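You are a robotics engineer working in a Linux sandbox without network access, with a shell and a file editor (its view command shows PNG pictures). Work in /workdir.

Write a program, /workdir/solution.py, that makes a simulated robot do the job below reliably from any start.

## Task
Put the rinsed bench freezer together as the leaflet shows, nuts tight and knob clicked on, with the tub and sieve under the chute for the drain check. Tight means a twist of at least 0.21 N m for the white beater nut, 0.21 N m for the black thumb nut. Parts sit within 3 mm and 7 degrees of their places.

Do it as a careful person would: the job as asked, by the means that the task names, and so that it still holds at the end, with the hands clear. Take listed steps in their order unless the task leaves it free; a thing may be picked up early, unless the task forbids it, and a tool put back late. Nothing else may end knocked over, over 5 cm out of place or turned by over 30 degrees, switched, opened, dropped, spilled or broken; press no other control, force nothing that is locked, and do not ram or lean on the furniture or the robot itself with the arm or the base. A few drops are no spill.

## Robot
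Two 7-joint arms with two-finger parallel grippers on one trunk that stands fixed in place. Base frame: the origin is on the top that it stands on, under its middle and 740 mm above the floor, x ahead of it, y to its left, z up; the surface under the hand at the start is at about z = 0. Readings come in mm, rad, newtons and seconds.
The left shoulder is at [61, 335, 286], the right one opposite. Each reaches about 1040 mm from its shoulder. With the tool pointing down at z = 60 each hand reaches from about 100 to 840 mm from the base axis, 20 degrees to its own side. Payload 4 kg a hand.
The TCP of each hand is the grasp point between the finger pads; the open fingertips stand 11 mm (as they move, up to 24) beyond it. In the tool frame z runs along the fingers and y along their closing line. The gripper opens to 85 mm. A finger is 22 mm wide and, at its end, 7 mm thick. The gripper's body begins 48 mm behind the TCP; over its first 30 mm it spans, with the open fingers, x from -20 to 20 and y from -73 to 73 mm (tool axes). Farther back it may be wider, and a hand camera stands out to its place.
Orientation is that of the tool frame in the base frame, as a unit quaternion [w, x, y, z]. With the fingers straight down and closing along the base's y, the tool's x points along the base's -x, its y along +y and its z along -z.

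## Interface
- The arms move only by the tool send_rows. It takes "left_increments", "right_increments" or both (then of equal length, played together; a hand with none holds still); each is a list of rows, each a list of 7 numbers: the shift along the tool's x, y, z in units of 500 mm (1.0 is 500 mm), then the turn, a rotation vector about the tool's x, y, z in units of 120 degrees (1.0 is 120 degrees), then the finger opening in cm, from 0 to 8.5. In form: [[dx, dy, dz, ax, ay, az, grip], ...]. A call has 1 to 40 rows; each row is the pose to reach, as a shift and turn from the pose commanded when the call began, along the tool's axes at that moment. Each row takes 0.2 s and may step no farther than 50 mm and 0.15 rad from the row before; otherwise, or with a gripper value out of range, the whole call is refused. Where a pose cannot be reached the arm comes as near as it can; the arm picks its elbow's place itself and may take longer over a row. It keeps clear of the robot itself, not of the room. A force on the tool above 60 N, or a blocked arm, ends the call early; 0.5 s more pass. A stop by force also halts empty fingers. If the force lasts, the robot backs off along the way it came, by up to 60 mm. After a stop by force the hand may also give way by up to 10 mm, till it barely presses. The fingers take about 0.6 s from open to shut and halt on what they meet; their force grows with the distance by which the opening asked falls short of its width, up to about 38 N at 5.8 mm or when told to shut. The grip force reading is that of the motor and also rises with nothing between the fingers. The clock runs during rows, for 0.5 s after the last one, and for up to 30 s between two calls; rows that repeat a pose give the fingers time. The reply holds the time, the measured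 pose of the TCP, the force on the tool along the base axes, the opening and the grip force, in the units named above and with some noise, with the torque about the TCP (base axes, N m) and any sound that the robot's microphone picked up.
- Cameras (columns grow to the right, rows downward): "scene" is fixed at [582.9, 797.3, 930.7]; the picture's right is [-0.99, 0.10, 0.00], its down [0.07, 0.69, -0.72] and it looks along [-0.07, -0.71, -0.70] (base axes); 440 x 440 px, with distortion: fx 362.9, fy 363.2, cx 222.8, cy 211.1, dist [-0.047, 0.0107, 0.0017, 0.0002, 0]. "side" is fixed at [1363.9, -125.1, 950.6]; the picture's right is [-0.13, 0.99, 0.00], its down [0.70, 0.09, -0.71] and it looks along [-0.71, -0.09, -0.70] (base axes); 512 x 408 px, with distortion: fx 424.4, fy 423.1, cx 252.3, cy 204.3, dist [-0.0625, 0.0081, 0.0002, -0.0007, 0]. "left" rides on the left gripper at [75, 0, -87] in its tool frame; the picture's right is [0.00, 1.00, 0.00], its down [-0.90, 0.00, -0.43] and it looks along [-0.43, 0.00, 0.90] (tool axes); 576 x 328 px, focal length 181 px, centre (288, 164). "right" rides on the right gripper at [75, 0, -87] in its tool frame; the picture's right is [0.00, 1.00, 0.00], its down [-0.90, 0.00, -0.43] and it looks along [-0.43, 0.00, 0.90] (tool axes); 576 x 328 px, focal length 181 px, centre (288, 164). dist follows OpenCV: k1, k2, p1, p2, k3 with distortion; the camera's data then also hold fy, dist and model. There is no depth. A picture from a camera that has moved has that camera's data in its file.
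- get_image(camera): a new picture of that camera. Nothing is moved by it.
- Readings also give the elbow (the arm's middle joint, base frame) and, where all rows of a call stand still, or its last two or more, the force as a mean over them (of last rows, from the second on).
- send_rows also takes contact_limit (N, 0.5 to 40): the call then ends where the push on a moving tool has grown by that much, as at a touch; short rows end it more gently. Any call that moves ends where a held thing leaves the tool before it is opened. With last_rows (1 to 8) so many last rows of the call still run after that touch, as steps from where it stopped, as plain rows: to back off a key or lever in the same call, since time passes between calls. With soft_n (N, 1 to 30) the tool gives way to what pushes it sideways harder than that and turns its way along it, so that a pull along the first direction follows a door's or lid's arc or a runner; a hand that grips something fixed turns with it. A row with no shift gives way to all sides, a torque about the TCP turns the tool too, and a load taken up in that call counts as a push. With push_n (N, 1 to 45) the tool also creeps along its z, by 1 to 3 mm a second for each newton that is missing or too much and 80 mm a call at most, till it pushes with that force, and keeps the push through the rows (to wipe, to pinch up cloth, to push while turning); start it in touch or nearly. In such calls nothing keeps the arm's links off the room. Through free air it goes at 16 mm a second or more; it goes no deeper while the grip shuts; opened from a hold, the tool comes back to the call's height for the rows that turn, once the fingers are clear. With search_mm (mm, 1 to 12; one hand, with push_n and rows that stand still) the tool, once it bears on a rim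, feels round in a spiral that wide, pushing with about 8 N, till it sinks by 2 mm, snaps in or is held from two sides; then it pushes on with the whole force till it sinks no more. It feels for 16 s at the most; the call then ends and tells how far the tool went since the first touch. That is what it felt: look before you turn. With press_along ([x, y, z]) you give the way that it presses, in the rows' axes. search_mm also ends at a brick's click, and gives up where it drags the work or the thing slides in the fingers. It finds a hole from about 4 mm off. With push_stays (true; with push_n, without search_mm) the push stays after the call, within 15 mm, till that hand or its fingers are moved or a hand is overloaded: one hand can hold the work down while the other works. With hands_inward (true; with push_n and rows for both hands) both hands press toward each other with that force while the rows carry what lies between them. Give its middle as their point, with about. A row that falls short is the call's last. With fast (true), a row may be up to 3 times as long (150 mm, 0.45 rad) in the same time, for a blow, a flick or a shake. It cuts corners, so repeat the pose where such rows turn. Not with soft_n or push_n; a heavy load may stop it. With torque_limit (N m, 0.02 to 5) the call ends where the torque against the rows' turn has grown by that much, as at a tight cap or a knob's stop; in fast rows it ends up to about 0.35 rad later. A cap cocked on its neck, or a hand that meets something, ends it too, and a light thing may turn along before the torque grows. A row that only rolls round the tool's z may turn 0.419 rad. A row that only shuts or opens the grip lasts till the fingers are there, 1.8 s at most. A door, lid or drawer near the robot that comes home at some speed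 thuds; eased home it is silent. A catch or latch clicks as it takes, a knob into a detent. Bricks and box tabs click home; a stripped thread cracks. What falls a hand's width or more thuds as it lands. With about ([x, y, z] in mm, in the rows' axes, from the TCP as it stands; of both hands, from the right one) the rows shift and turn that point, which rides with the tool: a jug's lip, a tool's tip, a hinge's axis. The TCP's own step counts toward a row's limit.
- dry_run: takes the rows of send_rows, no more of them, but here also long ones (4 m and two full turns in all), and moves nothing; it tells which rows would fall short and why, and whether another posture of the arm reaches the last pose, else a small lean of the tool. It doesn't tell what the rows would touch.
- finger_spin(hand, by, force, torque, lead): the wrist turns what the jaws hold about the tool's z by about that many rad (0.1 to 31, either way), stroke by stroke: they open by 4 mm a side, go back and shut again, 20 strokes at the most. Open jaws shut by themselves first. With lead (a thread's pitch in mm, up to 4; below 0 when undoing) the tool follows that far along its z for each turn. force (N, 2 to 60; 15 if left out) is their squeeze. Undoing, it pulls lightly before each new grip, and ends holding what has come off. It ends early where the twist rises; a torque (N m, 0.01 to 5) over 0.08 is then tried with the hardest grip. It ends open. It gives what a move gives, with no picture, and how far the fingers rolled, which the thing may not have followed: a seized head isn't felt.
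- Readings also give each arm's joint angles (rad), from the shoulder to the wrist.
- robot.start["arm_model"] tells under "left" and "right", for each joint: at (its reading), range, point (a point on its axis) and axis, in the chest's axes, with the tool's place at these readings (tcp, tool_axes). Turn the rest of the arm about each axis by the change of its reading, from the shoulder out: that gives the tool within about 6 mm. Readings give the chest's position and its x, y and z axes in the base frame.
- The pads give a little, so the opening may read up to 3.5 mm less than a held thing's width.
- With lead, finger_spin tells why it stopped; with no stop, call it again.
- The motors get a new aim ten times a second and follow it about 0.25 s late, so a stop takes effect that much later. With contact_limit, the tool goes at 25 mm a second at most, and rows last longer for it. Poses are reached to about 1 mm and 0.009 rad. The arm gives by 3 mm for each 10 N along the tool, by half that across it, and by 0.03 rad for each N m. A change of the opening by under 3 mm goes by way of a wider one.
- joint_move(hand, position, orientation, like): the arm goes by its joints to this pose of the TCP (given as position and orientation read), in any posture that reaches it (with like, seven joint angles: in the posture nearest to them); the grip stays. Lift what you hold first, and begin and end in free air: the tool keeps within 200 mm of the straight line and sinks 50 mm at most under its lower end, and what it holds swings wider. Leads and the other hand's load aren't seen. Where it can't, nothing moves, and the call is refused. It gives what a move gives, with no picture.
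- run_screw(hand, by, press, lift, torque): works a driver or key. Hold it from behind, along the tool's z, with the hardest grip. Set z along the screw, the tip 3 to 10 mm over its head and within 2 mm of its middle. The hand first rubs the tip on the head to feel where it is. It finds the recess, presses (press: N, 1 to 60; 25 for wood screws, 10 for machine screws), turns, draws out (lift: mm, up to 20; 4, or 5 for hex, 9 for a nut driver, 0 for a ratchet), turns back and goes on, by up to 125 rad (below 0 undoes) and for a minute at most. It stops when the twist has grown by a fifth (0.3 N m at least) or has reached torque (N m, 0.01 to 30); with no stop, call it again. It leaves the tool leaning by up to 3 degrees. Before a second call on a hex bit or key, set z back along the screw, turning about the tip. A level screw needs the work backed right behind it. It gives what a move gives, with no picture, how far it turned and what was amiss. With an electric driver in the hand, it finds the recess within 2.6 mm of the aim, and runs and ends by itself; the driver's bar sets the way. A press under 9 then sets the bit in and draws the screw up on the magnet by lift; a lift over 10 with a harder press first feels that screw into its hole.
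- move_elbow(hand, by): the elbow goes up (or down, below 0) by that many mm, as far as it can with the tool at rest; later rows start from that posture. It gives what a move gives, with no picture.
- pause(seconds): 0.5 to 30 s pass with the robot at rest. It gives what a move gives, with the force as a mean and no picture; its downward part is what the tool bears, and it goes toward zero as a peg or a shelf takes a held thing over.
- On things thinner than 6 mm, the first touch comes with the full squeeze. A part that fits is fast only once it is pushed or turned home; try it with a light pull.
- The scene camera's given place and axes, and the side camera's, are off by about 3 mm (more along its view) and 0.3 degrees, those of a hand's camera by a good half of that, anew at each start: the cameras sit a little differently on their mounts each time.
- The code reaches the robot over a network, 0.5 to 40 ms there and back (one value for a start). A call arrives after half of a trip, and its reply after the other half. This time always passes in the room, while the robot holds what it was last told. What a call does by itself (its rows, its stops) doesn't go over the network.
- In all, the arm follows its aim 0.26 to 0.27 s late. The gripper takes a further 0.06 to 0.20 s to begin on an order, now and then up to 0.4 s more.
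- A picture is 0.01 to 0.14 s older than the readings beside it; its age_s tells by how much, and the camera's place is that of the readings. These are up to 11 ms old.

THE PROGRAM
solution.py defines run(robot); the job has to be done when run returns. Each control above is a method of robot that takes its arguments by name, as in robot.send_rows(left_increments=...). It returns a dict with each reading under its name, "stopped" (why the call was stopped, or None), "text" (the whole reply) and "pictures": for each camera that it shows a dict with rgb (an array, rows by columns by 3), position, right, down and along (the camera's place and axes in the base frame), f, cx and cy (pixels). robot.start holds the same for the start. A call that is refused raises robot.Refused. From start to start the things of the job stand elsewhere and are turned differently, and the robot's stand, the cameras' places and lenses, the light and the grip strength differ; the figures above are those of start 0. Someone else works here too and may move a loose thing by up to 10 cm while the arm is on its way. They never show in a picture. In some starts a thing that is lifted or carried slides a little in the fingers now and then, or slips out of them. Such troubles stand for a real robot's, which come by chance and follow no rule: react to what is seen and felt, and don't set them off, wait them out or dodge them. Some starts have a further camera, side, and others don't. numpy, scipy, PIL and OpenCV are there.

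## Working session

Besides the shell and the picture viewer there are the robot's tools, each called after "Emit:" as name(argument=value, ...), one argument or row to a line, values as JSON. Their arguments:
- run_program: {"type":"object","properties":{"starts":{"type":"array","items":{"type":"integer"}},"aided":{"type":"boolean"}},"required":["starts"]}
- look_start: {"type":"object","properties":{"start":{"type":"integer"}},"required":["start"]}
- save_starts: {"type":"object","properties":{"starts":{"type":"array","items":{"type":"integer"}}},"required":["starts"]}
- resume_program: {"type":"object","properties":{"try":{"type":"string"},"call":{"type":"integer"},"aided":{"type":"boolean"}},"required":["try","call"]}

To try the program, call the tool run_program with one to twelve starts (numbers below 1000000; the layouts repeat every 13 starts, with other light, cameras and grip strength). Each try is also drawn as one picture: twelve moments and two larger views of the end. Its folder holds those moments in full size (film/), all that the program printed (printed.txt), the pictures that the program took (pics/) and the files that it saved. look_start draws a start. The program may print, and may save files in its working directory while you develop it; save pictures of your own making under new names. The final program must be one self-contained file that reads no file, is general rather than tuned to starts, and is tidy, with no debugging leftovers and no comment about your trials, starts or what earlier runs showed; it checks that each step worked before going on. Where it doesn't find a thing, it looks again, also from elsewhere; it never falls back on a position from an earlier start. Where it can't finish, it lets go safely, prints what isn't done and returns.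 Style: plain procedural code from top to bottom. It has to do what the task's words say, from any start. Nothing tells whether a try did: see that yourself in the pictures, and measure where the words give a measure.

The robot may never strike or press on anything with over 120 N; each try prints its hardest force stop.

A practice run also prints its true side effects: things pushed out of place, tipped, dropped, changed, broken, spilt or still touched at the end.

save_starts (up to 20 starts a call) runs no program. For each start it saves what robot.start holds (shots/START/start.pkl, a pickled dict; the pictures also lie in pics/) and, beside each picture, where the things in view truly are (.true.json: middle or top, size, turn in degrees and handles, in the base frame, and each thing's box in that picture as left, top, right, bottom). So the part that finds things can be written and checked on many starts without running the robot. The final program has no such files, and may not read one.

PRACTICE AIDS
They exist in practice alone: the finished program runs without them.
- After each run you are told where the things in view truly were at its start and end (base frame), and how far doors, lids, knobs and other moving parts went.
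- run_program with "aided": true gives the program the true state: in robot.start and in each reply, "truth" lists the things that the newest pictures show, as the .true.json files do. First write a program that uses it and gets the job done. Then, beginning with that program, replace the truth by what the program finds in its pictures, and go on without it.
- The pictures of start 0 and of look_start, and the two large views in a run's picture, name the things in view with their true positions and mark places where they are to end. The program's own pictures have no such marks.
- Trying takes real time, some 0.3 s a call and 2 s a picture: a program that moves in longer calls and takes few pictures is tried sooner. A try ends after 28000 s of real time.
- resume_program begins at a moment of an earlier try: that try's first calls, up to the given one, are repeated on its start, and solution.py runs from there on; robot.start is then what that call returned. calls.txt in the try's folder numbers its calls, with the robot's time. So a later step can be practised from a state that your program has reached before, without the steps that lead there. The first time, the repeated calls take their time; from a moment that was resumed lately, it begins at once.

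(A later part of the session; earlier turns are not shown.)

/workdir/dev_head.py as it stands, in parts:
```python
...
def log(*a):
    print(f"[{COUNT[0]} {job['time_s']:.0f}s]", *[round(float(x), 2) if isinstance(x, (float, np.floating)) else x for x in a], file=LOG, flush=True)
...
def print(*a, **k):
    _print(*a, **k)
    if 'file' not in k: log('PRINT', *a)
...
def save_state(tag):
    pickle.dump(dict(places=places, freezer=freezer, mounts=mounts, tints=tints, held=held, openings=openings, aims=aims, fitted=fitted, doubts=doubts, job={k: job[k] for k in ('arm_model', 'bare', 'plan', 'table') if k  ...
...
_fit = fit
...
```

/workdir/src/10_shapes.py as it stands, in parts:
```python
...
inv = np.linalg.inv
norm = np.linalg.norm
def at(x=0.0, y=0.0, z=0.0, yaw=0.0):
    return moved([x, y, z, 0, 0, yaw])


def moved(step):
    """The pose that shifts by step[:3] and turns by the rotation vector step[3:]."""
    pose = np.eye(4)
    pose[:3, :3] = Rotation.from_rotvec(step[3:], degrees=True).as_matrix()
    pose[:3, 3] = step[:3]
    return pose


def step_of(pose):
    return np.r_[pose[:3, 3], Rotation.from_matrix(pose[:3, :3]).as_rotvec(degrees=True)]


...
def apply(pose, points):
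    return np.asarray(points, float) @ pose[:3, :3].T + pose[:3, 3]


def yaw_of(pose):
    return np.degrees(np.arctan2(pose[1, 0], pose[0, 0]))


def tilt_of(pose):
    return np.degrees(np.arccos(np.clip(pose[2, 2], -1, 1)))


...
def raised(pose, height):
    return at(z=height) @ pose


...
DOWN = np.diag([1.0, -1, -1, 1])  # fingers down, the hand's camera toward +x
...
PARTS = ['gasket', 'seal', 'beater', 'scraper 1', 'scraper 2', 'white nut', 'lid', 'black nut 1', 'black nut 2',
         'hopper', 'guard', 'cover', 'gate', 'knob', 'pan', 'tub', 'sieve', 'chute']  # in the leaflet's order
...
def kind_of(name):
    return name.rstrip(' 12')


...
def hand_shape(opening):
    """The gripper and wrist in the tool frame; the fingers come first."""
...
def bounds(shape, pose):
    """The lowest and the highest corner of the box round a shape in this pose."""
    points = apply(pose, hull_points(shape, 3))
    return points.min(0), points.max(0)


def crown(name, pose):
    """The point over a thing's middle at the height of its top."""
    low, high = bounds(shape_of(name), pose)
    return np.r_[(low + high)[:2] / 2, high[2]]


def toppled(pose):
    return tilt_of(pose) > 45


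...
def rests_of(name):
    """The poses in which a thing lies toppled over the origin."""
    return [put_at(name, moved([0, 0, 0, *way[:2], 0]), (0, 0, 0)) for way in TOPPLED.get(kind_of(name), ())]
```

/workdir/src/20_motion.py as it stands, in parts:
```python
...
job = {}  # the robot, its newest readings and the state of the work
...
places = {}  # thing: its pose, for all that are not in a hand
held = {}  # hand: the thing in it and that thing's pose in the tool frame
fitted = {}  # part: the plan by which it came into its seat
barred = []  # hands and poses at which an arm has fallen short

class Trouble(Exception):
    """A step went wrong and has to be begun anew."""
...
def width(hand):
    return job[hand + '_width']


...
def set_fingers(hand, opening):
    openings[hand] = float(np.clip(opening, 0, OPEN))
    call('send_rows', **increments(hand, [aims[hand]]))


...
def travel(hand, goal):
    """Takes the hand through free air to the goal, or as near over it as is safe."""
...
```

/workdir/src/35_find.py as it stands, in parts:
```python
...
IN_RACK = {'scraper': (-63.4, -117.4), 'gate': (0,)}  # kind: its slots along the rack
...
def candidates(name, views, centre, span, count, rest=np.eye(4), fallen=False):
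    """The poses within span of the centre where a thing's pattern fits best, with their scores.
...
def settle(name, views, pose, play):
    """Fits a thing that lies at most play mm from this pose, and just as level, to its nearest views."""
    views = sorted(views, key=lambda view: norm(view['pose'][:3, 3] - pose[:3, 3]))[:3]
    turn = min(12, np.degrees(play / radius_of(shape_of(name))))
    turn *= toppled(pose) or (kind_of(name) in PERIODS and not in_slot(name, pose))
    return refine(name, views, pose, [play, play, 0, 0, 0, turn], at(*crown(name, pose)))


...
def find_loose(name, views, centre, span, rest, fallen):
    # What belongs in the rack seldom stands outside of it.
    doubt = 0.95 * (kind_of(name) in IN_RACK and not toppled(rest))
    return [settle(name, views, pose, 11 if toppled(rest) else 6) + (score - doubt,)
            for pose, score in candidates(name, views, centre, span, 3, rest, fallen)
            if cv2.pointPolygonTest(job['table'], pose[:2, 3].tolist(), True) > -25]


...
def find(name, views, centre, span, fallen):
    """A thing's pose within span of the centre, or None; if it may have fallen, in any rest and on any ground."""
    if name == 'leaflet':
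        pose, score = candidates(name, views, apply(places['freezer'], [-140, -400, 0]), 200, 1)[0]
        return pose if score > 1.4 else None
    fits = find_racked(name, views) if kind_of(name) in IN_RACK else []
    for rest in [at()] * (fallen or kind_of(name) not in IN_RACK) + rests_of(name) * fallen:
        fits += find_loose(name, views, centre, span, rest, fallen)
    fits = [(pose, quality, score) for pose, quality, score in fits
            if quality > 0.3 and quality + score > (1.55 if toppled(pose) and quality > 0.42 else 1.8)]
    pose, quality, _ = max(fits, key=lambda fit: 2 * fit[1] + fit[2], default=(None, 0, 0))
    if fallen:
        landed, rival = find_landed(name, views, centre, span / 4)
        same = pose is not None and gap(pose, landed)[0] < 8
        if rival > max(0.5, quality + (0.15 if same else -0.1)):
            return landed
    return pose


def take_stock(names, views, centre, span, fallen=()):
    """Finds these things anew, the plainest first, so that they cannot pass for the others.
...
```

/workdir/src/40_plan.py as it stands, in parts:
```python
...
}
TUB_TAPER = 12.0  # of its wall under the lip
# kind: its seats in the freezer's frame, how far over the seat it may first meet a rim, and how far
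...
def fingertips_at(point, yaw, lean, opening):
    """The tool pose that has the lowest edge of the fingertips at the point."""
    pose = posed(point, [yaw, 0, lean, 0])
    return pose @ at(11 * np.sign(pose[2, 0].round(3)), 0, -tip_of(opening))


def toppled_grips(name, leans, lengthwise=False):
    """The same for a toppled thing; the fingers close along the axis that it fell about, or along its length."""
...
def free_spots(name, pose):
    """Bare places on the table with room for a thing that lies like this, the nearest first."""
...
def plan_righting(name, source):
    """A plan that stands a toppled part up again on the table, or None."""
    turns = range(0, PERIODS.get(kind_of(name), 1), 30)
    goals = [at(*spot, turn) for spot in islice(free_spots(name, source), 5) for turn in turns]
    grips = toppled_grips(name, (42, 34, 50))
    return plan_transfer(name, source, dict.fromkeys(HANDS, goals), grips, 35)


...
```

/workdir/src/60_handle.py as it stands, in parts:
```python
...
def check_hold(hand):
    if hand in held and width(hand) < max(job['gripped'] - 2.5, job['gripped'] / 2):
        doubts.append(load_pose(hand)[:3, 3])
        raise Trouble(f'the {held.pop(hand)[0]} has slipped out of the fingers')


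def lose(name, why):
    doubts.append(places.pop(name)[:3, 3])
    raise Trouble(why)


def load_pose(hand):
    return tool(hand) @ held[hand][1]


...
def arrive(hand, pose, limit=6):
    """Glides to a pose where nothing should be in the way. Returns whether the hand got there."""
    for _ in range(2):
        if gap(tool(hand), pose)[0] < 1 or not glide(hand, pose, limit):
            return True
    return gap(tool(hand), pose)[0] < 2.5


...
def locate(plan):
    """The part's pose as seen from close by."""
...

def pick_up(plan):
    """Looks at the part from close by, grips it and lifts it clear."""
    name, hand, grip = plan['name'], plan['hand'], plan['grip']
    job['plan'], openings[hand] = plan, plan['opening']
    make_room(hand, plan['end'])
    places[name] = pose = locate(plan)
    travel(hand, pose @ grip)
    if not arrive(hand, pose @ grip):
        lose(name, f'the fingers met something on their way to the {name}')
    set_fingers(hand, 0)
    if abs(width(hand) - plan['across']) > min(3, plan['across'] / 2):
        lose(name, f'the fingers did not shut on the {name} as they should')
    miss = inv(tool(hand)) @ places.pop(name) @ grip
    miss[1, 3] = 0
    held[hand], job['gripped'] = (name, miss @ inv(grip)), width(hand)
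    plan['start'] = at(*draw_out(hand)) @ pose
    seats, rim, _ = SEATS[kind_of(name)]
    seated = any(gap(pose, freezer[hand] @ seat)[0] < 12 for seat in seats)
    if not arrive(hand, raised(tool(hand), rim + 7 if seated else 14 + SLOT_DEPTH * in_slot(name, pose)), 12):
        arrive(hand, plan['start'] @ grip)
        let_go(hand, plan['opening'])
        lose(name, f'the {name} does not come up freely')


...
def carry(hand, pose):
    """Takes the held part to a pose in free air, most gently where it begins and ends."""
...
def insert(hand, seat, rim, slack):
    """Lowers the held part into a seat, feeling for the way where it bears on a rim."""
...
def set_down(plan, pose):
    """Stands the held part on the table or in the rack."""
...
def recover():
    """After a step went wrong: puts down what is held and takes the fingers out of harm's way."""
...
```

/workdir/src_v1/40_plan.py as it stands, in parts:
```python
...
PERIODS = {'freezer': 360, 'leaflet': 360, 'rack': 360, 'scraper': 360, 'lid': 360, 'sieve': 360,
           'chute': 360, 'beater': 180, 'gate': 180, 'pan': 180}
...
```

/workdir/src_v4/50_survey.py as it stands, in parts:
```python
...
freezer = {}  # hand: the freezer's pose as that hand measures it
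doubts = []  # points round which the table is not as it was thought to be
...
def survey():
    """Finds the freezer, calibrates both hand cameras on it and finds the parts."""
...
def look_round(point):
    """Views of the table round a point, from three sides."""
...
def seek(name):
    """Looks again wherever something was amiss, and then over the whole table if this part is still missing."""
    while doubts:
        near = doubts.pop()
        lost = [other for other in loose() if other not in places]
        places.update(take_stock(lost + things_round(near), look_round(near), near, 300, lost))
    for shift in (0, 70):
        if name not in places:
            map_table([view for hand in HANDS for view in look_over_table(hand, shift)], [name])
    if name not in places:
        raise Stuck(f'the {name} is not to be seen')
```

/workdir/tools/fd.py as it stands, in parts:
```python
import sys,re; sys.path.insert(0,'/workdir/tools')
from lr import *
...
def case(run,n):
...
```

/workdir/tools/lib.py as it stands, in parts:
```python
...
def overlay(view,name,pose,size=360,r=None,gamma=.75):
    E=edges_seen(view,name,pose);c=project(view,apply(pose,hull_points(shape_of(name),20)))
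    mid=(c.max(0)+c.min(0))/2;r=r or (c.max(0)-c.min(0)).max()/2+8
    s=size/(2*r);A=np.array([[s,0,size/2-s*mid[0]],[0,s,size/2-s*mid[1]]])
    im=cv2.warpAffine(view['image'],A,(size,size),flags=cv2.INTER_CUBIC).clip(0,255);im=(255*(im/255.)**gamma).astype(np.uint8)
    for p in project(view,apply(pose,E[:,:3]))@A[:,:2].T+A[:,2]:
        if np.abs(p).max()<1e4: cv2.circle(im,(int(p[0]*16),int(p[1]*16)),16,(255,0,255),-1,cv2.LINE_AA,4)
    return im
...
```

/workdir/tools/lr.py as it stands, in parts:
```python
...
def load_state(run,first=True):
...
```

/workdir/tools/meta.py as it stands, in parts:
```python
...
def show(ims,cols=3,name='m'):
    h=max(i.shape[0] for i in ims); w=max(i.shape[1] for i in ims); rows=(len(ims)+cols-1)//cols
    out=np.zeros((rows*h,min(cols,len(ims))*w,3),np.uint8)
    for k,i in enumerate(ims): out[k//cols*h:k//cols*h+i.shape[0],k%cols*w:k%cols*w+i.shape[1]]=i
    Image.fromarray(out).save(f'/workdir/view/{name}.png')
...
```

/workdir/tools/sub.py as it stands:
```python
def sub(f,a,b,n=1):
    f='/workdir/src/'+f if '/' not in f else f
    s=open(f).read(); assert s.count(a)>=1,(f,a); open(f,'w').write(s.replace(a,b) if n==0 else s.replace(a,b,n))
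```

```bash
cd /workdir; export OMP_NUM_THREADS=1; cat > /tmp/p.py <<'E'
import sys; sys.path.insert(0,'/workdir/tools')
from sub import sub
sub('35_find.py',"if rival > max(0.5, quality + (0.15 if same else -0.1)):","if rival > max(0.5, quality + 0.15 * same):")
sub('50_survey.py',"""    for shift in (0, 70):
        if name not in places:""","""    if name not in places:
        centre = places['freezer'][:3, 3]
        take_stock([name], look_round(centre), centre, 480, [name])
    for shift in (0, 70):
        if name not in places:""")
sub('50_survey.py','"""Looks again wherever something was amiss, and then over the whole table if this part is still missing."""','"""Looks again wherever something was amiss; if this part is still missing, over the freezer and the table."""')
# upturned nuts
sub('20_motion.py',"barred = []","dropped = set()  # the parts that have slipped out of the fingers\nbarred = []")
sub('60_handle.py',"""        doubts.append(load_pose(hand)[:3, 3])
        raise Trouble(f'the {held.pop(hand)[0]} has slipped""","""        doubts.append(load_pose(hand)[:3, 3])
        dropped.add(held[hand][0])
        raise Trouble(f'the {held.pop(hand)[0]} has slipped""")
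sub('60_handle.py','''def pick_up(plan):''','''def feel_nut(plan):
    """Feels whether a nut that has fallen has its narrow hub on top."""
    name, hand = plan['name'], plan['hand']
    if arrive(hand, raised(places[name] @ plan['grip'], 9)):
        set_fingers(hand, 0)
        upturned = width(hand) < plan['across'] - 5
        set_fingers(hand, plan['opening'])
        if upturned:
            places[name] = places[name] @ UPTURNED
            raise Trouble(f'the {name} lies upside down')


def pick_up(plan):''')
sub('60_handle.py',"""    travel(hand, pose @ grip)
    if not arrive(hand, pose @ grip):
        lose(name, f'the fingers met""","""    travel(hand, pose @ grip)
    if 'nut' in name and name in dropped and tilt_of(pose @ grip @ DOWN) < 10 and not toppled(pose):
        feel_nut(plan)
    if not arrive(hand, pose @ grip):
        lose(name, f'the fingers met""")
sub('40_plan.py',"TUB_TAPER = 12.0","UPTURNED = moved([0, 0, 18, 180, 0, 0])  # a nut that stands on its head\nTUB_TAPER = 12.0")
sub('40_plan.py','''    """A plan that stands a toppled part up again on the table, or None."""
    turns = range(0, PERIODS.get(kind_of(name), 1), 30)
    goals = [at(*spot, turn) for spot in islice(free_spots(name, source), 5) for turn in turns]
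    grips = toppled_grips(name, (42, 34, 50))
''','''    """A plan that stands a toppled part up again on the table, or lays an upturned nut on its side, or None."""
    rest, grips = at(), toppled_grips(name, (42, 34, 50))
    if tilt_of(source) > 135:
        rest, across = rests_of(name)[-1], grips[0][1]
        grips = [(0, across, UPTURNED @ fingertips_at([0, 3 * side, 2], 90, 45 * side, across)) for side in (1, -1)]
    turns = range(0, PERIODS.get(kind_of(name), 1), 30)
    goals = [at(*spot, turn) @ rest for spot in islice(free_spots(name, source), 5) for turn in turns]
''')
E
python3 /tmp/p.py; cat > /tmp/n.py <<'E'
import sys; sys.path.insert(0,'/workdir/tools')
from lr import *
load_state('027_start43',360); held.clear(); name='black nut 1'
for xy in ((480,-420),(520,-100),(300,-450),(600,-500),(300,-50)):
    places[name]=at(*xy)@UPTURNED; t=time.time(); p=plan_righting(name,places[name])
    print(xy,p and (p['hand'],round(p['cost'],1),step_of(p['end']),tilt_of(p['start']@p['grip']@DOWN),tilt_of(p['end']@p['grip']@DOWN)),time.time()-t)
for side in (1,-1): print(bounds(hand_shape(27.6)[:1],fingertips_at([0, 3 * side, 2], 90, 45 * side, 27.6)), fingertips_at([0, 3 * side, 2], 90, 45 * side, 27.6)[:3,2:])
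E
python3 /tmp/n.py; python3 tools/fd.py 027_start43@576
```

```text
(480, -420) None 0.5986557006835938
(520, -100) None 0.9244561195373535
(300, -450) None 0.3530874252319336
(600, -500) None 0.23174786567687988
(300, -50) None 1.0827934741973877
(array([ 13.8 , -23.87,   2.  ]), array([21.3 , 18.56, 44.43])) [[ 0.   -0.  ]
 [ 0.71 -6.12]
 [-0.71 26.68]]
(array([ 13.8 , -18.56,   2.  ]), array([21.3 , 23.87, 44.43])) [[-0.    0.  ]
 [-0.71  6.12]
 [-0.71 26.68]]
027_start43@576 gate 7s t90/90 err [  8.7 -10.4   0.5] z21.0 | landed q0.51 t2/90 err [109.3  -1.7 -16.5] z21.0 | on 1.6 0s
```

```bash
cd /workdir; export OMP_NUM_THREADS=1; sed -i 's/fingertips_at(\[0, 3 \* side, 2\], 90, 45 \* side, across)/fingertips_at([0, -2 * side, 1.5], 90, 45 * side, across)/' src/40_plan.py; python3 /tmp/n.py | head -5; cat > /tmp/g.py <<'E'
import sys; sys.path.insert(0,'/workdir/tools')
from fd import *
name,views,near,ms=case('027_start43',576)
P=find(name,views,near,300,True); ims=[overlay(v,name,P,240) for v in views]
for d in (-14,-7,7,14):
    Q,q=settle(name,views,P@at(z=d),3); print(d,q,(inv(P)@Q)[:3,3])
show(ims,3)
E
python3 /tmp/g.py
```

```text
(480, -420) ('right', np.float64(1.8), array([ 566.75, -368.17,   13.6 ,    0.  , -127.28,  127.28]), np.float64(45.000000000000014), np.float64(45.0)) 0.3785254955291748
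(520, -100) ('right', np.float64(2.8), array([ 616.75, -168.17,   13.6 ,    0.  , -127.28,  127.28]), np.float64(45.000000000000014), np.float64(45.0)) 0.7225079536437988
(300, -450) None 0.37918972969055176
(600, -500) ('right', np.float64(1.7), array([ 696.75, -488.17,   13.6 ,    0.  , -127.28,  127.28]), np.float64(45.00000000000003), np.float64(45.0)) 0.13455700874328613
(300, -50) None 1.1114790439605713
-14 0.43195626317994484 [  0.     0.87 -12.47]
-7 0.44345909549465895 [-0.    1.36 -7.51]
7 0.5262269477193524 [-0.   -0.23  0.41]
14 0.6561115194275867 [-0.    0.19 12.5 ]
```

View /workdir/view/m.png

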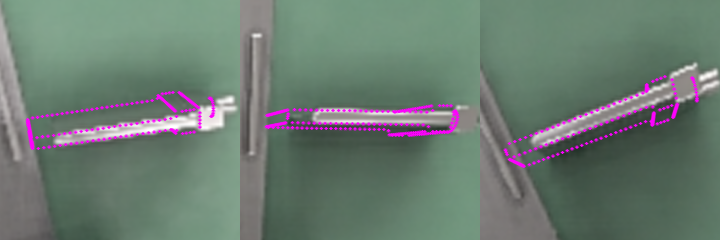

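```bash
cd /workdir; python3 - <<'E'
import sys; sys.path.insert(0,'/workdir/tools')
from sub import sub
sub('35_find.py',"""    return [settle(name, views, pose, 11 if toppled(rest) else 6) + (score - doubt,)
            for pose, score in candidates(name, views, centre, span, 3, rest, fallen)
            if cv2""","""    found = candidates(name, views, centre, span, 3, rest, fallen)
    if kind_of(name) in IN_RACK and toppled(rest):
        # The pattern tells little along a long part.
        found += [(found[0][0] @ at(z=shift), found[0][1]) for shift in (-12, 12)]
    return [settle(name, views, pose, 6) + (score - doubt,) for pose, score in found
            if cv2""")
E
cat > optt.py <<'E'

SKIP_SPIN = True
CAP = 600
class Done(Exception): pass
SEEN = set()
def seed(): return int(abs(job['robot'].start['right_joint angles'][0] * 1e3 + job['robot'].start['left_position'][0] * 10))
def install(plan):
    name, hand = plan['name'], plan['hand']
    rng = np.random.default_rng(seed() + PARTS.index(name))
    if name in SEEN:
        pick_up(plan); log('RECOVERED', name); set_down(plan, plan['start']); raise Done
    SEEN.add(name)
    if 'nut' in name:
        places[name] = locate(plan) @ UPTURNED; dropped.add(name); return
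    pick_up(plan)
    side = rng.choice([-1, 1])
    spot = apply(freezer[hand], [rng.uniform(150, 185), side * rng.uniform(112, 135), 22] if name == 'gate' else [rng.uniform(-20, 90), -rng.uniform(195, 205), 22])
    yaw = yaw_of(load_pose(hand))
    toward = apply(freezer[hand], [0, 0, 0]) - spot; toward[2] = 0; toward /= norm(toward)
    carry(hand, at(*spot, yaw) )
    P = at(*spot) @ moved(np.r_[0, 0, 0, np.cross([0, 0, 1], toward) * 14]) @ at(yaw=yaw)
    try: arrive(hand, P @ inv(held[hand][1]))
    except Trouble: pass
    log('DROP', name, 'row 0', spot)
    set_fingers(hand, width(hand) + 30); job['gripped'] = 999; save_state('drop ' + name)
    check_hold(hand)
def run(robot):
    job.update(robot.start, robot=robot)
    survey()
    for name in (['gate', 'scraper 1'], ['white nut', 'gate'], ['black nut 1', 'scraper 1'])[seed() % 3]:
        try:
            _fit(name); _fit(name)
        except Done: pass
        except Stuck as t: print('STUCK', t); recover()
_drag = drag
def drag(name):
    log('DRAG', name, crown(name, places[name])); _drag(name)
E
./mk.sh optt.py; OMP_NUM_THREADS=1 python3 tools/fd.py 027_start43@576 027_start44@170
```

```text
027_start43@576 gate 8s t90/90 err [ 0.6 -0.8  0.5] z21.0 | landed q0.51 t2/90 err [109.3  -1.7 -16.5] z21.0 | on 1.6 0s
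027_start44@170 scraper 1 10s t87/87 err [ 0.6 -3.  -0.4] z5.0 | landed q0.13 t3/87 err [ 15.3 -19.  -25.1] z5.0 | aside 0.9 2s
```

Emit:
run_program(
  starts=[33,34,35,36,37,38,39,40,41,42],
  aided=true,
)

```text
start 33: the program crashed; ended at 609 s after 280 calls; force stops 0; side effects: none; picture: runs/028_start33/film.png
truly, at the start (base frame, mm): shaft seal middle [611.0, -371.0, 6.0], turned 7.0 degrees; lid gasket middle [313.0, -439.0, 5.0], turned 115.0 degrees; small beater middle [490.0, -466.0, 26.0], turned 151.0 degrees; scraper middle [589.0, -625.0, 41.0], turned 83.0 degrees; scraper middle [596.0, -572.0, 41.0], turned 83.0 degrees; barrel lid middle [383.0, -685.0, 12.0], turned 20.0 degrees; feed hopper middle [236.0, 12.0, 29.0], turned -137.0 degrees; finger guard middle [267.0, 187.0, 11.0], turned -34.0 degrees; hopper cover middle [405.0, 219.0, 13.0], turned 166.0 degrees; outlet gate middle [604.0, -509.0, 58.0], turned 83.0 degrees; drip pan middle [560.0, -69.0, 10.0], turned 83.0 degrees; drain tub middle [580.0, 75.0, 27.0], turned 61.0 degrees; small sieve middle [364.0, -52.0, 18.0], turned 73.0 degrees; outlet chute middle [371.0, 101.0, 14.0], turned 121.0 degrees; white beater nut middle [608.0, -430.0, 9.0], turned -30.0 degrees; black thumb nut middle [608.0, 207.0, 9.0], turned -106.0 degrees
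truly, at the end (base frame, mm): shaft seal middle [611.0, -371.0, 6.0], turned 7.0 degrees; lid gasket middle [313.0, -439.0, 5.0], turned 115.0 degrees; small beater middle [490.0, -466.0, 26.0], turned 151.0 degrees; scraper middle [589.0, -626.0, 41.0], turned 83.0 degrees; scraper middle [595.0, -572.0, 41.0], turned 83.0 degrees; barrel lid middle [383.0, -685.0, 12.0], turned 20.0 degrees; feed hopper middle [236.0, 12.0, 29.0], turned -137.0 degrees; finger guard middle [267.0, 187.0, 11.0], turned -34.0 degrees; hopper cover middle [405.0, 219.0, 13.0], turned 166.0 degrees; outlet gate middle [478.0, -220.0, 14.0], turned -179.0 degrees; drip pan middle [560.0, -69.0, 10.0], turned 83.0 degrees; drain tub middle [580.0, 75.0, 27.0], turned 61.0 degrees; small sieve middle [364.0, -52.0, 18.0], turned 73.0 degrees; outlet chute middle [371.0, 101.0, 14.0], turned 121.0 degrees; white beater nut middle [608.0, -430.0, 9.0], turned -30.0 degrees; black thumb nut middle [608.0, 207.0, 9.0], turned -106.0 degrees
Trying again: the gate has slipped out of the fingers
Trying again: the gate is not where it was
Trying again: the fingers did not shut on the gate as they should
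STUCK the gate lies where the fingers cannot get at it
cap

start 34: the program crashed; ended at 600 s after 271 calls; force stops 0; side effects: none; picture: runs/028_start34/film.png
truly, at the start (base frame, mm): shaft seal middle [604.0, -451.0, 6.0], turned 83.0 degrees; lid gasket middle [340.0, -464.0, 5.0], turned 79.0 degrees; small beater middle [475.0, -414.0, 26.0], turned 117.0 degrees; scraper middle [575.0, -642.0, 41.0], turned 90.0 degrees; scraper middle [575.0, -588.0, 41.0], turned 90.0 degrees; barrel lid middle [404.0, -682.0, 12.0], turned -13.0 degrees; feed hopper middle [125.0, -161.0, 29.0], turned -111.0 degrees; finger guard middle [523.0, 199.0, 11.0], turned -173.0 degrees; hopper cover middle [311.0, 149.0, 13.0], turned -61.0 degrees; outlet gate middle [575.0, -525.0, 58.0], turned 90.0 degrees; drip pan middle [579.0, -92.0, 10.0], turned 87.0 degrees; drain tub middle [578.0, 57.0, 27.0], turned 97.0 degrees; small sieve middle [393.0, -29.0, 18.0], turned 99.0 degrees; outlet chute middle [471.0, 16.0, 14.0], turned 94.0 degrees; white beater nut middle [596.0, -366.0, 9.0], turned 52.0 degrees; black thumb nut middle [476.0, 108.0, 9.0], turned -47.0 degrees
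truly, at the end (base frame, mm): shaft seal middle [625.0, -470.0, 6.0], turned 82.0 degrees; lid gasket middle [340.0, -464.0, 5.0], turned 79.0 degrees; small beater middle [475.0, -414.0, 26.0], turned 117.0 degrees; scraper middle [575.0, -642.0, 41.0], turned 90.0 degrees; scraper middle [575.0, -588.0, 41.0], turned 90.0 degrees; barrel lid middle [404.0, -682.0, 12.0], turned -13.0 degrees; feed hopper middle [125.0, -161.0, 29.0], turned -111.0 degrees; finger guard middle [523.0, 199.0, 11.0], turned -173.0 degrees; hopper cover middle [311.0, 149.0, 13.0], turned -61.0 degrees; outlet gate middle [188.0, 185.0, 5.0], turned -163.0 degrees; drip pan middle [582.0, -92.0, 10.0], turned 86.0 degrees; drain tub middle [578.0, 57.0, 27.0], turned 97.0 degrees; small sieve middle [276.0, 2.0, 18.0], turned 91.0 degrees; outlet chute middle [398.0, 127.0, 14.0], turned 95.0 degrees; white beater nut middle [597.0, -411.0, 9.0], turned 23.0 degrees; black thumb nut middle [476.0, 108.0, 9.0], turned -47.0 degrees
Trying again: the white nut is not where it was
Trying again: the gate has slipped out of the fingers
Trying again: the chute has slipped out of the fingers
Trying again: the gate is not where it was
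cap

start 35: the program ran to its end; ended at 517 s after 237 calls; force stops 0; side effects: none; picture: runs/028_start35/film.png
truly, at the start (base frame, mm): shaft seal middle [551.0, -348.0, 6.0], turned -23.0 degrees; lid gasket middle [323.0, -477.0, 5.0], turned 94.0 degrees; small beater middle [499.0, -460.0, 26.0], turned 146.0 degrees; scraper middle [549.0, -700.0, 41.0], turned 84.0 degrees; scraper middle [555.0, -647.0, 41.0], turned 84.0 degrees; barrel lid middle [389.0, -708.0, 12.0], turned 173.0 degrees; feed hopper middle [254.0, -70.0, 29.0], turned 121.0 degrees; finger guard middle [540.0, 283.0, 11.0], turned 113.0 degrees; hopper cover middle [405.0, 184.0, 13.0], turned -145.0 degrees; outlet gate middle [562.0, -583.0, 58.0], turned 84.0 degrees; drip pan middle [553.0, -94.0, 10.0], turned 90.0 degrees; drain tub middle [562.0, 63.0, 27.0], turned 72.0 degrees; small sieve middle [402.0, -20.0, 18.0], turned 94.0 degrees; outlet chute middle [326.0, 49.0, 14.0], turned 95.0 degrees; white beater nut middle [612.0, -407.0, 9.0], turned 7.0 degrees; black thumb nut middle [452.0, 259.0, 9.0], turned -111.0 degrees
truly, at the end (base frame, mm): shaft seal middle [551.0, -348.0, 6.0], turned -23.0 degrees; lid gasket middle [323.0, -477.0, 5.0], turned 94.0 degrees; small beater middle [499.0, -460.0, 26.0], turned 146.0 degrees; scraper middle [466.0, -824.0, 33.0], turned -60.0 degrees; scraper middle [554.0, -647.0, 41.0], turned 83.0 degrees; barrel lid middle [389.0, -708.0, 12.0], turned 173.0 degrees; feed hopper middle [254.0, -70.0, 29.0], turned 121.0 degrees; finger guard middle [540.0, 283.0, 11.0], turned 113.0 degrees; hopper cover middle [405.0, 184.0, 13.0], turned -145.0 degrees; outlet gate middle [506.0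, -68.0, 19.0], turned 72.0 degrees; drip pan middle [551.0, -91.0, 10.0], turned 90.0 degrees; drain tub middle [562.0, 63.0, 27.0], turned 72.0 degrees; small sieve middle [401.0, -21.0, 18.0], turned 93.0 degrees; outlet chute middle [326.0, 49.0, 14.0], turned 95.0 degrees; white beater nut middle [612.0, -407.0, 9.0], turned 7.0 degrees; black thumb nut middle [452.0, 259.0, 9.0], turned -111.0 degrees
Trying again: the gate has slipped out of the fingers
STUCK the gate is not to be seen
Trying again: the scraper 1 has slipped out of the fingers

start 36: the program crashed; ended at 602 s after 300 calls; force stops 0; side effects: none; picture: runs/028_start36/film.png
truly, at the start (base frame, mm): shaft seal middle [526.0, -362.0, 6.0], turned 150.0 degrees; lid gasket middle [318.0, -411.0, 5.0], turned 90.0 degrees; small beater middle [490.0, -469.0, 26.0], turned 141.0 degrees; scraper middle [587.0, -621.0, 41.0], turned 90.0 degrees; scraper middle [587.0, -567.0, 41.0], turned 90.0 degrees; barrel lid middle [399.0, -708.0, 12.0], turned 120.0 degrees; feed hopper middle [272.0, -41.0, 29.0], turned -134.0 degrees; finger guard middle [381.0, 142.0, 11.0], turned 89.0 degrees; hopper cover middle [293.0, 256.0, 13.0], turned -27.0 degrees; outlet gate middle [586.0, -504.0, 58.0], turned 90.0 degrees; drip pan middle [563.0, -100.0, 10.0], turned 82.0 degrees; drain tub middle [548.0, 50.0, 27.0], turned 93.0 degrees; small sieve middle [415.0, 7.0, 18.0], turned 85.0 degrees; outlet chute middle [506.0, 149.0, 14.0], turned 4.0 degrees; white beater nut middle [630.0, -228.0, 9.0], turned -160.0 degrees; black thumb nut middle [280.0, 80.0, 9.0], turned -60.0 degrees
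truly, at the end (base frame, mm): shaft seal middle [526.0, -362.0, 6.0], turned 150.0 degrees; lid gasket middle [318.0, -411.0, 5.0], turned 90.0 degrees; small beater middle [490.0, -469.0, 26.0], turned 141.0 degrees; scraper middle [587.0, -621.0, 41.0], turned 90.0 degrees; scraper middle [587.0, -567.0, 41.0], turned 90.0 degrees; barrel lid middle [399.0, -708.0, 12.0], turned 120.0 degrees; feed hopper middle [272.0, -41.0, 29.0], turned -134.0 degrees; finger guard middle [381.0, 142.0, 11.0], turned 89.0 degrees; hopper cover middle [293.0, 256.0, 13.0], turned -27.0 degrees; outlet gate middle [527.0, -127.0, 20.0], turned 138.0 degrees; drip pan middle [562.0, -103.0, 10.0], turned 84.0 degrees; drain tub middle [548.0, 50.0, 27.0], turned 93.0 degrees; small sieve middle [415.0, 7.0, 18.0], turned 85.0 degrees; outlet chute middle [506.0, 149.0, 14.0], turned 4.0 degrees; white beater nut middle [630.0, -233.0, 9.0], turned -158.0 degrees; black thumb nut middle [280.0, 80.0, 9.0], turned -60.0 degrees
Trying again: the white nut lies upside down
Trying again: the gate has slipped out of the fingers
Trying again: the fingers did not shut on the gate as they should
cap

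start 37: the program ran to its end; ended at 292 s after 148 calls; force stops 0; side effects: none; picture: runs/028_start37/film.png
truly, at the start (base frame, mm): shaft seal middle [589.0, -491.0, 6.0], turned -25.0 degrees; lid gasket middle [381.0, -459.0, 5.0], turned 102.0 degrees; small beater middle [471.0, -428.0, 26.0], turned 122.0 degrees; scraper middle [572.0, -686.0, 41.0], turned 91.0 degrees; scraper middle [571.0, -632.0, 41.0], turned 91.0 degrees; barrel lid middle [405.0, -687.0, 12.0], turned 100.0 degrees; feed hopper middle [300.0, -43.0, 29.0], turned 70.0 degrees; finger guard middle [270.0, 253.0, 11.0], turned 160.0 degrees; hopper cover middle [406.0, 101.0, 13.0], turned -79.0 degrees; outlet gate middle [570.0, -569.0, 58.0], turned 91.0 degrees; drip pan middle [546.0, -75.0, 10.0], turned -78.0 degrees; drain tub middle [537.0, 72.0, 27.0], turned 91.0 degrees; small sieve middle [402.0, -44.0, 18.0], turned 88.0 degrees; outlet chute middle [175.0, -155.0, 14.0], turned -85.0 degrees; white beater nut middle [604.0, -437.0, 9.0], turned 27.0 degrees; black thumb nut middle [576.0, 217.0, 9.0], turned 42.0 degrees
truly, at the end (base frame, mm): shaft seal middle [589.0, -491.0, 6.0], turned -25.0 degrees; lid gasket middle [381.0, -459.0, 5.0], turned 102.0 degrees; small beater middle [470.0, -429.0, 26.0], turned 123.0 degrees; scraper middle [384.0, -830.0, 33.0], turned -61.0 degrees; scraper middle [571.0, -632.0, 41.0], turned 91.0 degrees; barrel lid middle [405.0, -687.0, 12.0], turned 100.0 degrees; feed hopper middle [300.0, -43.0, 29.0], turned 70.0 degrees; finger guard middle [270.0, 253.0, 11.0], turned 160.0 degrees; hopper cover middle [406.0, 101.0, 13.0], turned -79.0 degrees; outlet gate middle [509.0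, -374.0, 5.0], turned 119.0 degrees; drip pan middle [546.0, -75.0, 10.0], turned -78.0 degrees; drain tub middle [537.0, 72.0, 27.0], turned 91.0 degrees; small sieve middle [402.0, -44.0, 18.0], turned 88.0 degrees; outlet chute middle [175.0, -155.0, 14.0], turned -85.0 degrees; white beater nut middle [604.0, -437.0, 9.0], turned 27.0 degrees; black thumb nut middle [576.0, 217.0, 9.0], turned 42.0 degrees
Trying again: the gate has slipped out of the fingers
STUCK the gate lies where the fingers cannot get at it
Trying again: the scraper 1 has slipped out of the fingers

start 38: the program ran to its end; ended at 549 s after 275 calls; force stops 0; side effects: none; picture: runs/028_start38/film.png
truly, at the start (base frame, mm): shaft seal middle [526.0, -338.0, 6.0], turned -112.0 degrees; lid gasket middle [355.0, -427.0, 5.0], turned 97.0 degrees; small beater middle [478.0, -450.0, 26.0], turned 105.0 degrees; scraper middle [528.0, -716.0, 41.0], turned 95.0 degrees; scraper middle [523.0, -662.0, 41.0], turned 95.0 degrees; barrel lid middle [383.0, -714.0, 12.0], turned -86.0 degrees; feed hopper middle [177.0, -178.0, 29.0], turned -45.0 degrees; finger guard middle [272.0, 139.0, 11.0], turned 93.0 degrees; hopper cover middle [409.0, 139.0, 13.0], turned -8.0 degrees; outlet gate middle [517.0, -599.0, 58.0], turned 95.0 degrees; drip pan middle [541.0, -94.0, 10.0], turned 88.0 degrees; drain tub middle [566.0, 34.0, 27.0], turned 94.0 degrees; small sieve middle [402.0, -21.0, 18.0], turned 94.0 degrees; outlet chute middle [466.0, 41.0, 14.0], turned 99.0 degrees; white beater nut middle [616.0, -293.0, 9.0], turned 25.0 degrees; black thumb nut middle [537.0, 187.0, 9.0], turned 31.0 degrees
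truly, at the end (base frame, mm): shaft seal middle [526.0, -338.0, 6.0], turned -112.0 degrees; lid gasket middle [154.0, 101.0, 5.0], turned 126.0 degrees; small beater middle [479.0, -450.0, 26.0], turned 106.0 degrees; scraper middle [585.0, -416.0, 33.0], turned 151.0 degrees; scraper middle [523.0, -662.0, 41.0], turned 95.0 degrees; barrel lid middle [383.0, -714.0, 12.0], turned -86.0 degrees; feed hopper middle [177.0, -178.0, 29.0], turned -45.0 degrees; finger guard middle [272.0, 139.0, 11.0], turned 93.0 degrees; hopper cover middle [409.0, 139.0, 13.0], turned -8.0 degrees; outlet gate middle [517.0, -599.0, 58.0], turned 95.0 degrees; drip pan middle [541.0, -94.0, 10.0], turned 88.0 degrees; drain tub middle [566.0, 34.0, 27.0], turned 94.0 degrees; small sieve middle [402.0, -21.0, 18.0], turned 94.0 degrees; outlet chute middle [466.0, 41.0, 14.0], turned 99.0 degrees; white beater nut middle [616.0, -293.0, 9.0], turned 25.0 degrees; black thumb nut middle [525.0, 312.0, 9.0], turned 53.0 degrees
Trying again: the black nut 1 lies upside down
Trying again: the scraper 1 has slipped out of the fingers
Trying again: the scraper 1 is not where it was

start 39: the program crashed; ended at 601 s after 291 calls; force stops 0; side effects: none; picture: runs/028_start39/film.png
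truly, at the start (base frame, mm): shaft seal middle [595.0, -152.0, 6.0], turned 19.0 degrees; lid gasket middle [529.0, -348.0, 5.0], turned 127.0 degrees; small beater middle [655.0, -246.0, 26.0], turned 173.0 degrees; scraper middle [836.0, -268.0, 41.0], turned 143.0 degrees; scraper middle [793.0, -236.0, 41.0], turned 143.0 degrees; barrel lid middle [717.0, -470.0, 12.0], turned 46.0 degrees; feed hopper middle [141.0, -11.0, 29.0], turned 122.0 degrees; finger guard middle [200.0, -75.0, 11.0], turned 169.0 degrees; hopper cover middle [123.0, 109.0, 13.0], turned 36.0 degrees; outlet gate middle [742.0, -197.0, 58.0], turned 143.0 degrees; drip pan middle [415.0, 67.0, 10.0], turned 143.0 degrees; drain tub middle [310.0, 153.0, 27.0], turned 131.0 degrees; small sieve middle [263.0, 22.0, 18.0], turned 139.0 degrees; outlet chute middle [226.0, 237.0, 14.0], turned 126.0 degrees; white beater nut middle [582.0, 24.0, 9.0], turned 52.0 degrees; black thumb nut middle [134.0, 221.0, 9.0], turned 70.0 degrees
truly, at the end (base frame, mm): shaft seal middle [593.0, -150.0, 6.0], turned 26.0 degrees; lid gasket middle [529.0, -348.0, 5.0], turned 127.0 degrees; small beater middle [656.0, -246.0, 26.0], turned 176.0 degrees; scraper middle [479.0, -285.0, 11.0], turned 116.0 degrees; scraper middle [793.0, -236.0, 41.0], turned 143.0 degrees; barrel lid middle [717.0, -470.0, 12.0], turned 46.0 degrees; feed hopper middle [141.0, -11.0, 29.0], turned 122.0 degrees; finger guard middle [200.0, -75.0, 11.0], turned 169.0 degrees; hopper cover middle [123.0, 109.0, 13.0], turned 36.0 degrees; outlet gate middle [112.0, -132.0, 50.0], turned 120.0 degrees; drip pan middle [415.0, 67.0, 10.0], turned 143.0 degrees; drain tub middle [310.0, 153.0, 27.0], turned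 131.0 degrees; small sieve middle [263.0, 22.0, 18.0], turned 139.0 degrees; outlet chute middle [226.0, 237.0, 14.0], turned 126.0 degrees; white beater nut middle [582.0, 24.0, 9.0], turned 52.0 degrees; black thumb nut middle [134.0, 221.0, 9.0], turned 70.0 degrees
Trying again: the gate has slipped out of the fingers
Trying again: the left hand does not get to [ 214. -353.  148.]
Trying again: the gate is not where it was
Trying again: the scraper 1 has slipped out of the fingers
Trying again: the right hand was stopped on its way: stopped in row 7 (right hand): the held thing left the tool; the commanded pose is now the measured one
cap

start 40: the program crashed; ended at 627 s after 315 calls; force stops 0; side effects: none; picture: runs/028_start40/film.png
truly, at the start (base frame, mm): shaft seal middle [606.0, -433.0, 6.0], turned -173.0 degrees; lid gasket middle [388.0, -464.0, 5.0], turned 78.0 degrees; small beater middle [467.0, -418.0, 26.0], turned 138.0 degrees; scraper middle [603.0, -643.0, 41.0], turned 92.0 degrees; scraper middle [601.0, -589.0, 41.0], turned 92.0 degrees; barrel lid middle [424.0, -738.0, 12.0], turned 71.0 degrees; feed hopper middle [200.0, 39.0, 29.0], turned 116.0 degrees; finger guard middle [288.0, 131.0, 11.0], turned -148.0 degrees; hopper cover middle [396.0, 229.0, 13.0], turned 102.0 degrees; outlet gate middle [598.0, -525.0, 58.0], turned 92.0 degrees; drip pan middle [545.0, -93.0, 10.0], turned -4.0 degrees; drain tub middle [579.0, 45.0, 27.0], turned 100.0 degrees; small sieve middle [403.0, -42.0, 18.0], turned 94.0 degrees; outlet chute middle [465.0, 103.0, 14.0], turned 87.0 degrees; white beater nut middle [575.0, -719.0, 9.0], turned 131.0 degrees; black thumb nut middle [465.0, 302.0, 9.0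], turned -57.0 degrees
truly, at the end (base frame, mm): shaft seal middle [606.0, -433.0, 6.0], turned -173.0 degrees; lid gasket middle [388.0, -464.0, 5.0], turned 78.0 degrees; small beater middle [467.0, -418.0, 26.0], turned 138.0 degrees; scraper middle [603.0, -643.0, 41.0], turned 92.0 degrees; scraper middle [601.0, -589.0, 41.0], turned 92.0 degrees; barrel lid middle [424.0, -738.0, 12.0], turned 71.0 degrees; feed hopper middle [200.0, 39.0, 29.0], turned 116.0 degrees; finger guard middle [247.0, 146.0, 11.0], turned -107.0 degrees; hopper cover middle [396.0, 229.0, 13.0], turned 102.0 degrees; outlet gate middle [248.0, 188.0, 50.0], turned 136.0 degrees; drip pan middle [266.0, 259.0, 10.0], turned 41.0 degrees; drain tub middle [579.0, 45.0, 27.0], turned 100.0 degrees; small sieve middle [402.0, -37.0, 15.0], turned 94.0 degrees; outlet chute middle [465.0, 103.0, 14.0], turned 87.0 degrees; white beater nut middle [596.0, -740.0, 9.0], turned -21.0 degrees; black thumb nut middle [465.0, 302.0, 9.0], turned -57.0 degrees
Trying again: the white nut lies upside down
Trying again: the white nut is not where it was
Trying again: the gate has slipped out of the fingers
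STUCK the gate is not to be seen
cap

start 41: the program ran to its end; ended at 522 s after 254 calls; force stops 0; side effects: none; picture: runs/028_start41/film.png
truly, at the start (base frame, mm): shaft seal middle [612.0, -401.0, 6.0], turned -175.0 degrees; lid gasket middle [303.0, -440.0, 5.0], turned -83.0 degrees; small beater middle [491.0, -463.0, 26.0], turned 132.0 degrees; scraper middle [560.0, -705.0, 41.0], turned 94.0 degrees; scraper middle [557.0, -651.0, 41.0], turned 94.0 degrees; barrel lid middle [359.0, -740.0, 12.0], turned 162.0 degrees; feed hopper middle [298.0, 86.0, 29.0], turned 79.0 degrees; finger guard middle [413.0, 20.0, 11.0], turned -69.0 degrees; hopper cover middle [323.0, 247.0, 13.0], turned 4.0 degrees; outlet gate middle [553.0, -588.0, 58.0], turned 94.0 degrees; drip pan middle [526.0, -95.0, 10.0], turned 92.0 degrees; drain tub middle [568.0, 67.0, 27.0], turned 92.0 degrees; small sieve middle [271.0, -85.0, 18.0], turned 176.0 degrees; outlet chute middle [455.0, 153.0, 14.0], turned 148.0 degrees; white beater nut middle [611.0, -497.0, 9.0], turned 166.0 degrees; black thumb nut middle [227.0, 101.0, 9.0], turned -50.0 degrees
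truly, at the end (base frame, mm): shaft seal middle [612.0, -401.0, 6.0], turned -175.0 degrees; lid gasket middle [303.0, -440.0, 5.0], turned -83.0 degrees; small beater middle [491.0, -463.0, 26.0], turned 132.0 degrees; scraper middle [560.0, -705.0, 41.0], turned 94.0 degrees; scraper middle [447.0, -588.0, 33.0], turned -31.0 degrees; barrel lid middle [359.0, -740.0, 12.0], turned 162.0 degrees; feed hopper middle [298.0, 86.0, 29.0], turned 79.0 degrees; finger guard middle [413.0, 20.0, 11.0], turned -69.0 degrees; hopper cover middle [323.0, 247.0, 13.0], turned 4.0 degrees; outlet gate middle [504.0, -67.0, 19.0], turned -146.0 degrees; drip pan middle [525.0, -94.0, 10.0], turned 93.0 degrees; drain tub middle [568.0, 67.0, 27.0], turned 92.0 degrees; small sieve middle [271.0, -85.0, 18.0], turned 176.0 degrees; outlet chute middle [455.0, 153.0, 14.0], turned 148.0 degrees; white beater nut middle [611.0, -497.0, 9.0], turned 166.0 degrees; black thumb nut middle [227.0, 101.0, 9.0], turned -50.0 degrees
Trying again: the gate has slipped out of the fingers
Trying again: the fingers did not shut on the gate as they should
STUCK the gate is not to be seen
Trying again: the scraper 1 has slipped out of the fingers

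start 42: the program crashed; ended at 607 s after 303 calls; force stops 0; side effects: none; picture: runs/028_start42/film.png
truly, at the start (base frame, mm): shaft seal middle [423.0, -577.0, 6.0], turned 44.0 degrees; lid gasket middle [420.0, -450.0, 5.0], turned 85.0 degrees; small beater middle [357.0, -472.0, 27.0], turned 158.0 degrees; scraper middle [569.0, -681.0, 41.0], turned 84.0 degrees; scraper middle [575.0, -627.0, 41.0], turned 84.0 degrees; barrel lid middle [401.0, -743.0, 12.0], turned -55.0 degrees; feed hopper middle [366.0, 18.0, 29.0], turned 172.0 degrees; finger guard middle [467.0, 105.0, 11.0], turned -17.0 degrees; hopper cover middle [612.0, 250.0, 13.0], turned -180.0 degrees; outlet gate middle [581.0, -564.0, 58.0], turned 84.0 degrees; drip pan middle [517.0, -94.0, 10.0], turned 87.0 degrees; drain tub middle [575.0, 54.0, 27.0], turned 93.0 degrees; small sieve middle [283.0, -97.0, 18.0], turned -167.0 degrees; outlet chute middle [554.0, 147.0, 14.0], turned 2.0 degrees; white beater nut middle [609.0, -438.0, 9.0], turned -1.0 degrees; black thumb nut middle [477.0, 185.0, 9.0], turned 10.0 degrees
truly, at the end (base frame, mm): shaft seal middle [423.0, -577.0, 6.0], turned 44.0 degrees; lid gasket middle [420.0, -450.0, 5.0], turned 85.0 degrees; small beater middle [357.0, -472.0, 27.0], turned 158.0 degrees; scraper middle [569.0, -681.0, 41.0], turned 84.0 degrees; scraper middle [575.0, -627.0, 41.0], turned 84.0 degrees; barrel lid middle [401.0, -743.0, 12.0], turned -55.0 degrees; feed hopper middle [366.0, 18.0, 29.0], turned 172.0 degrees; finger guard middle [467.0, 105.0, 11.0], turned -17.0 degrees; hopper cover middle [612.0, 250.0, 13.0], turned -180.0 degrees; outlet gate middle [463.0, -53.0, 23.0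], turned 53.0 degrees; drip pan middle [516.0, -93.0, 10.0], turned 87.0 degrees; drain tub middle [575.0, 54.0, 27.0], turned 93.0 degrees; small sieve middle [283.0, -97.0, 18.0], turned -167.0 degrees; outlet chute middle [554.0, 147.0, 14.0], turned 2.0 degrees; white beater nut middle [559.0, -363.0, 9.0], turned -136.0 degrees; black thumb nut middle [477.0, 185.0, 9.0], turned 10.0 degrees
Trying again: the white nut lies upside down
Trying again: the white nut lies upside down
Trying again: the white nut is not where it was
Trying again: the white nut lies upside down
Trying again: the white nut is not where it was
Trying again: the white nut lies upside down
STUCK the white nut could not be fitted
Trying again: the gate has slipped out of the fingers
Trying again: the gate is not where it was
cap
```

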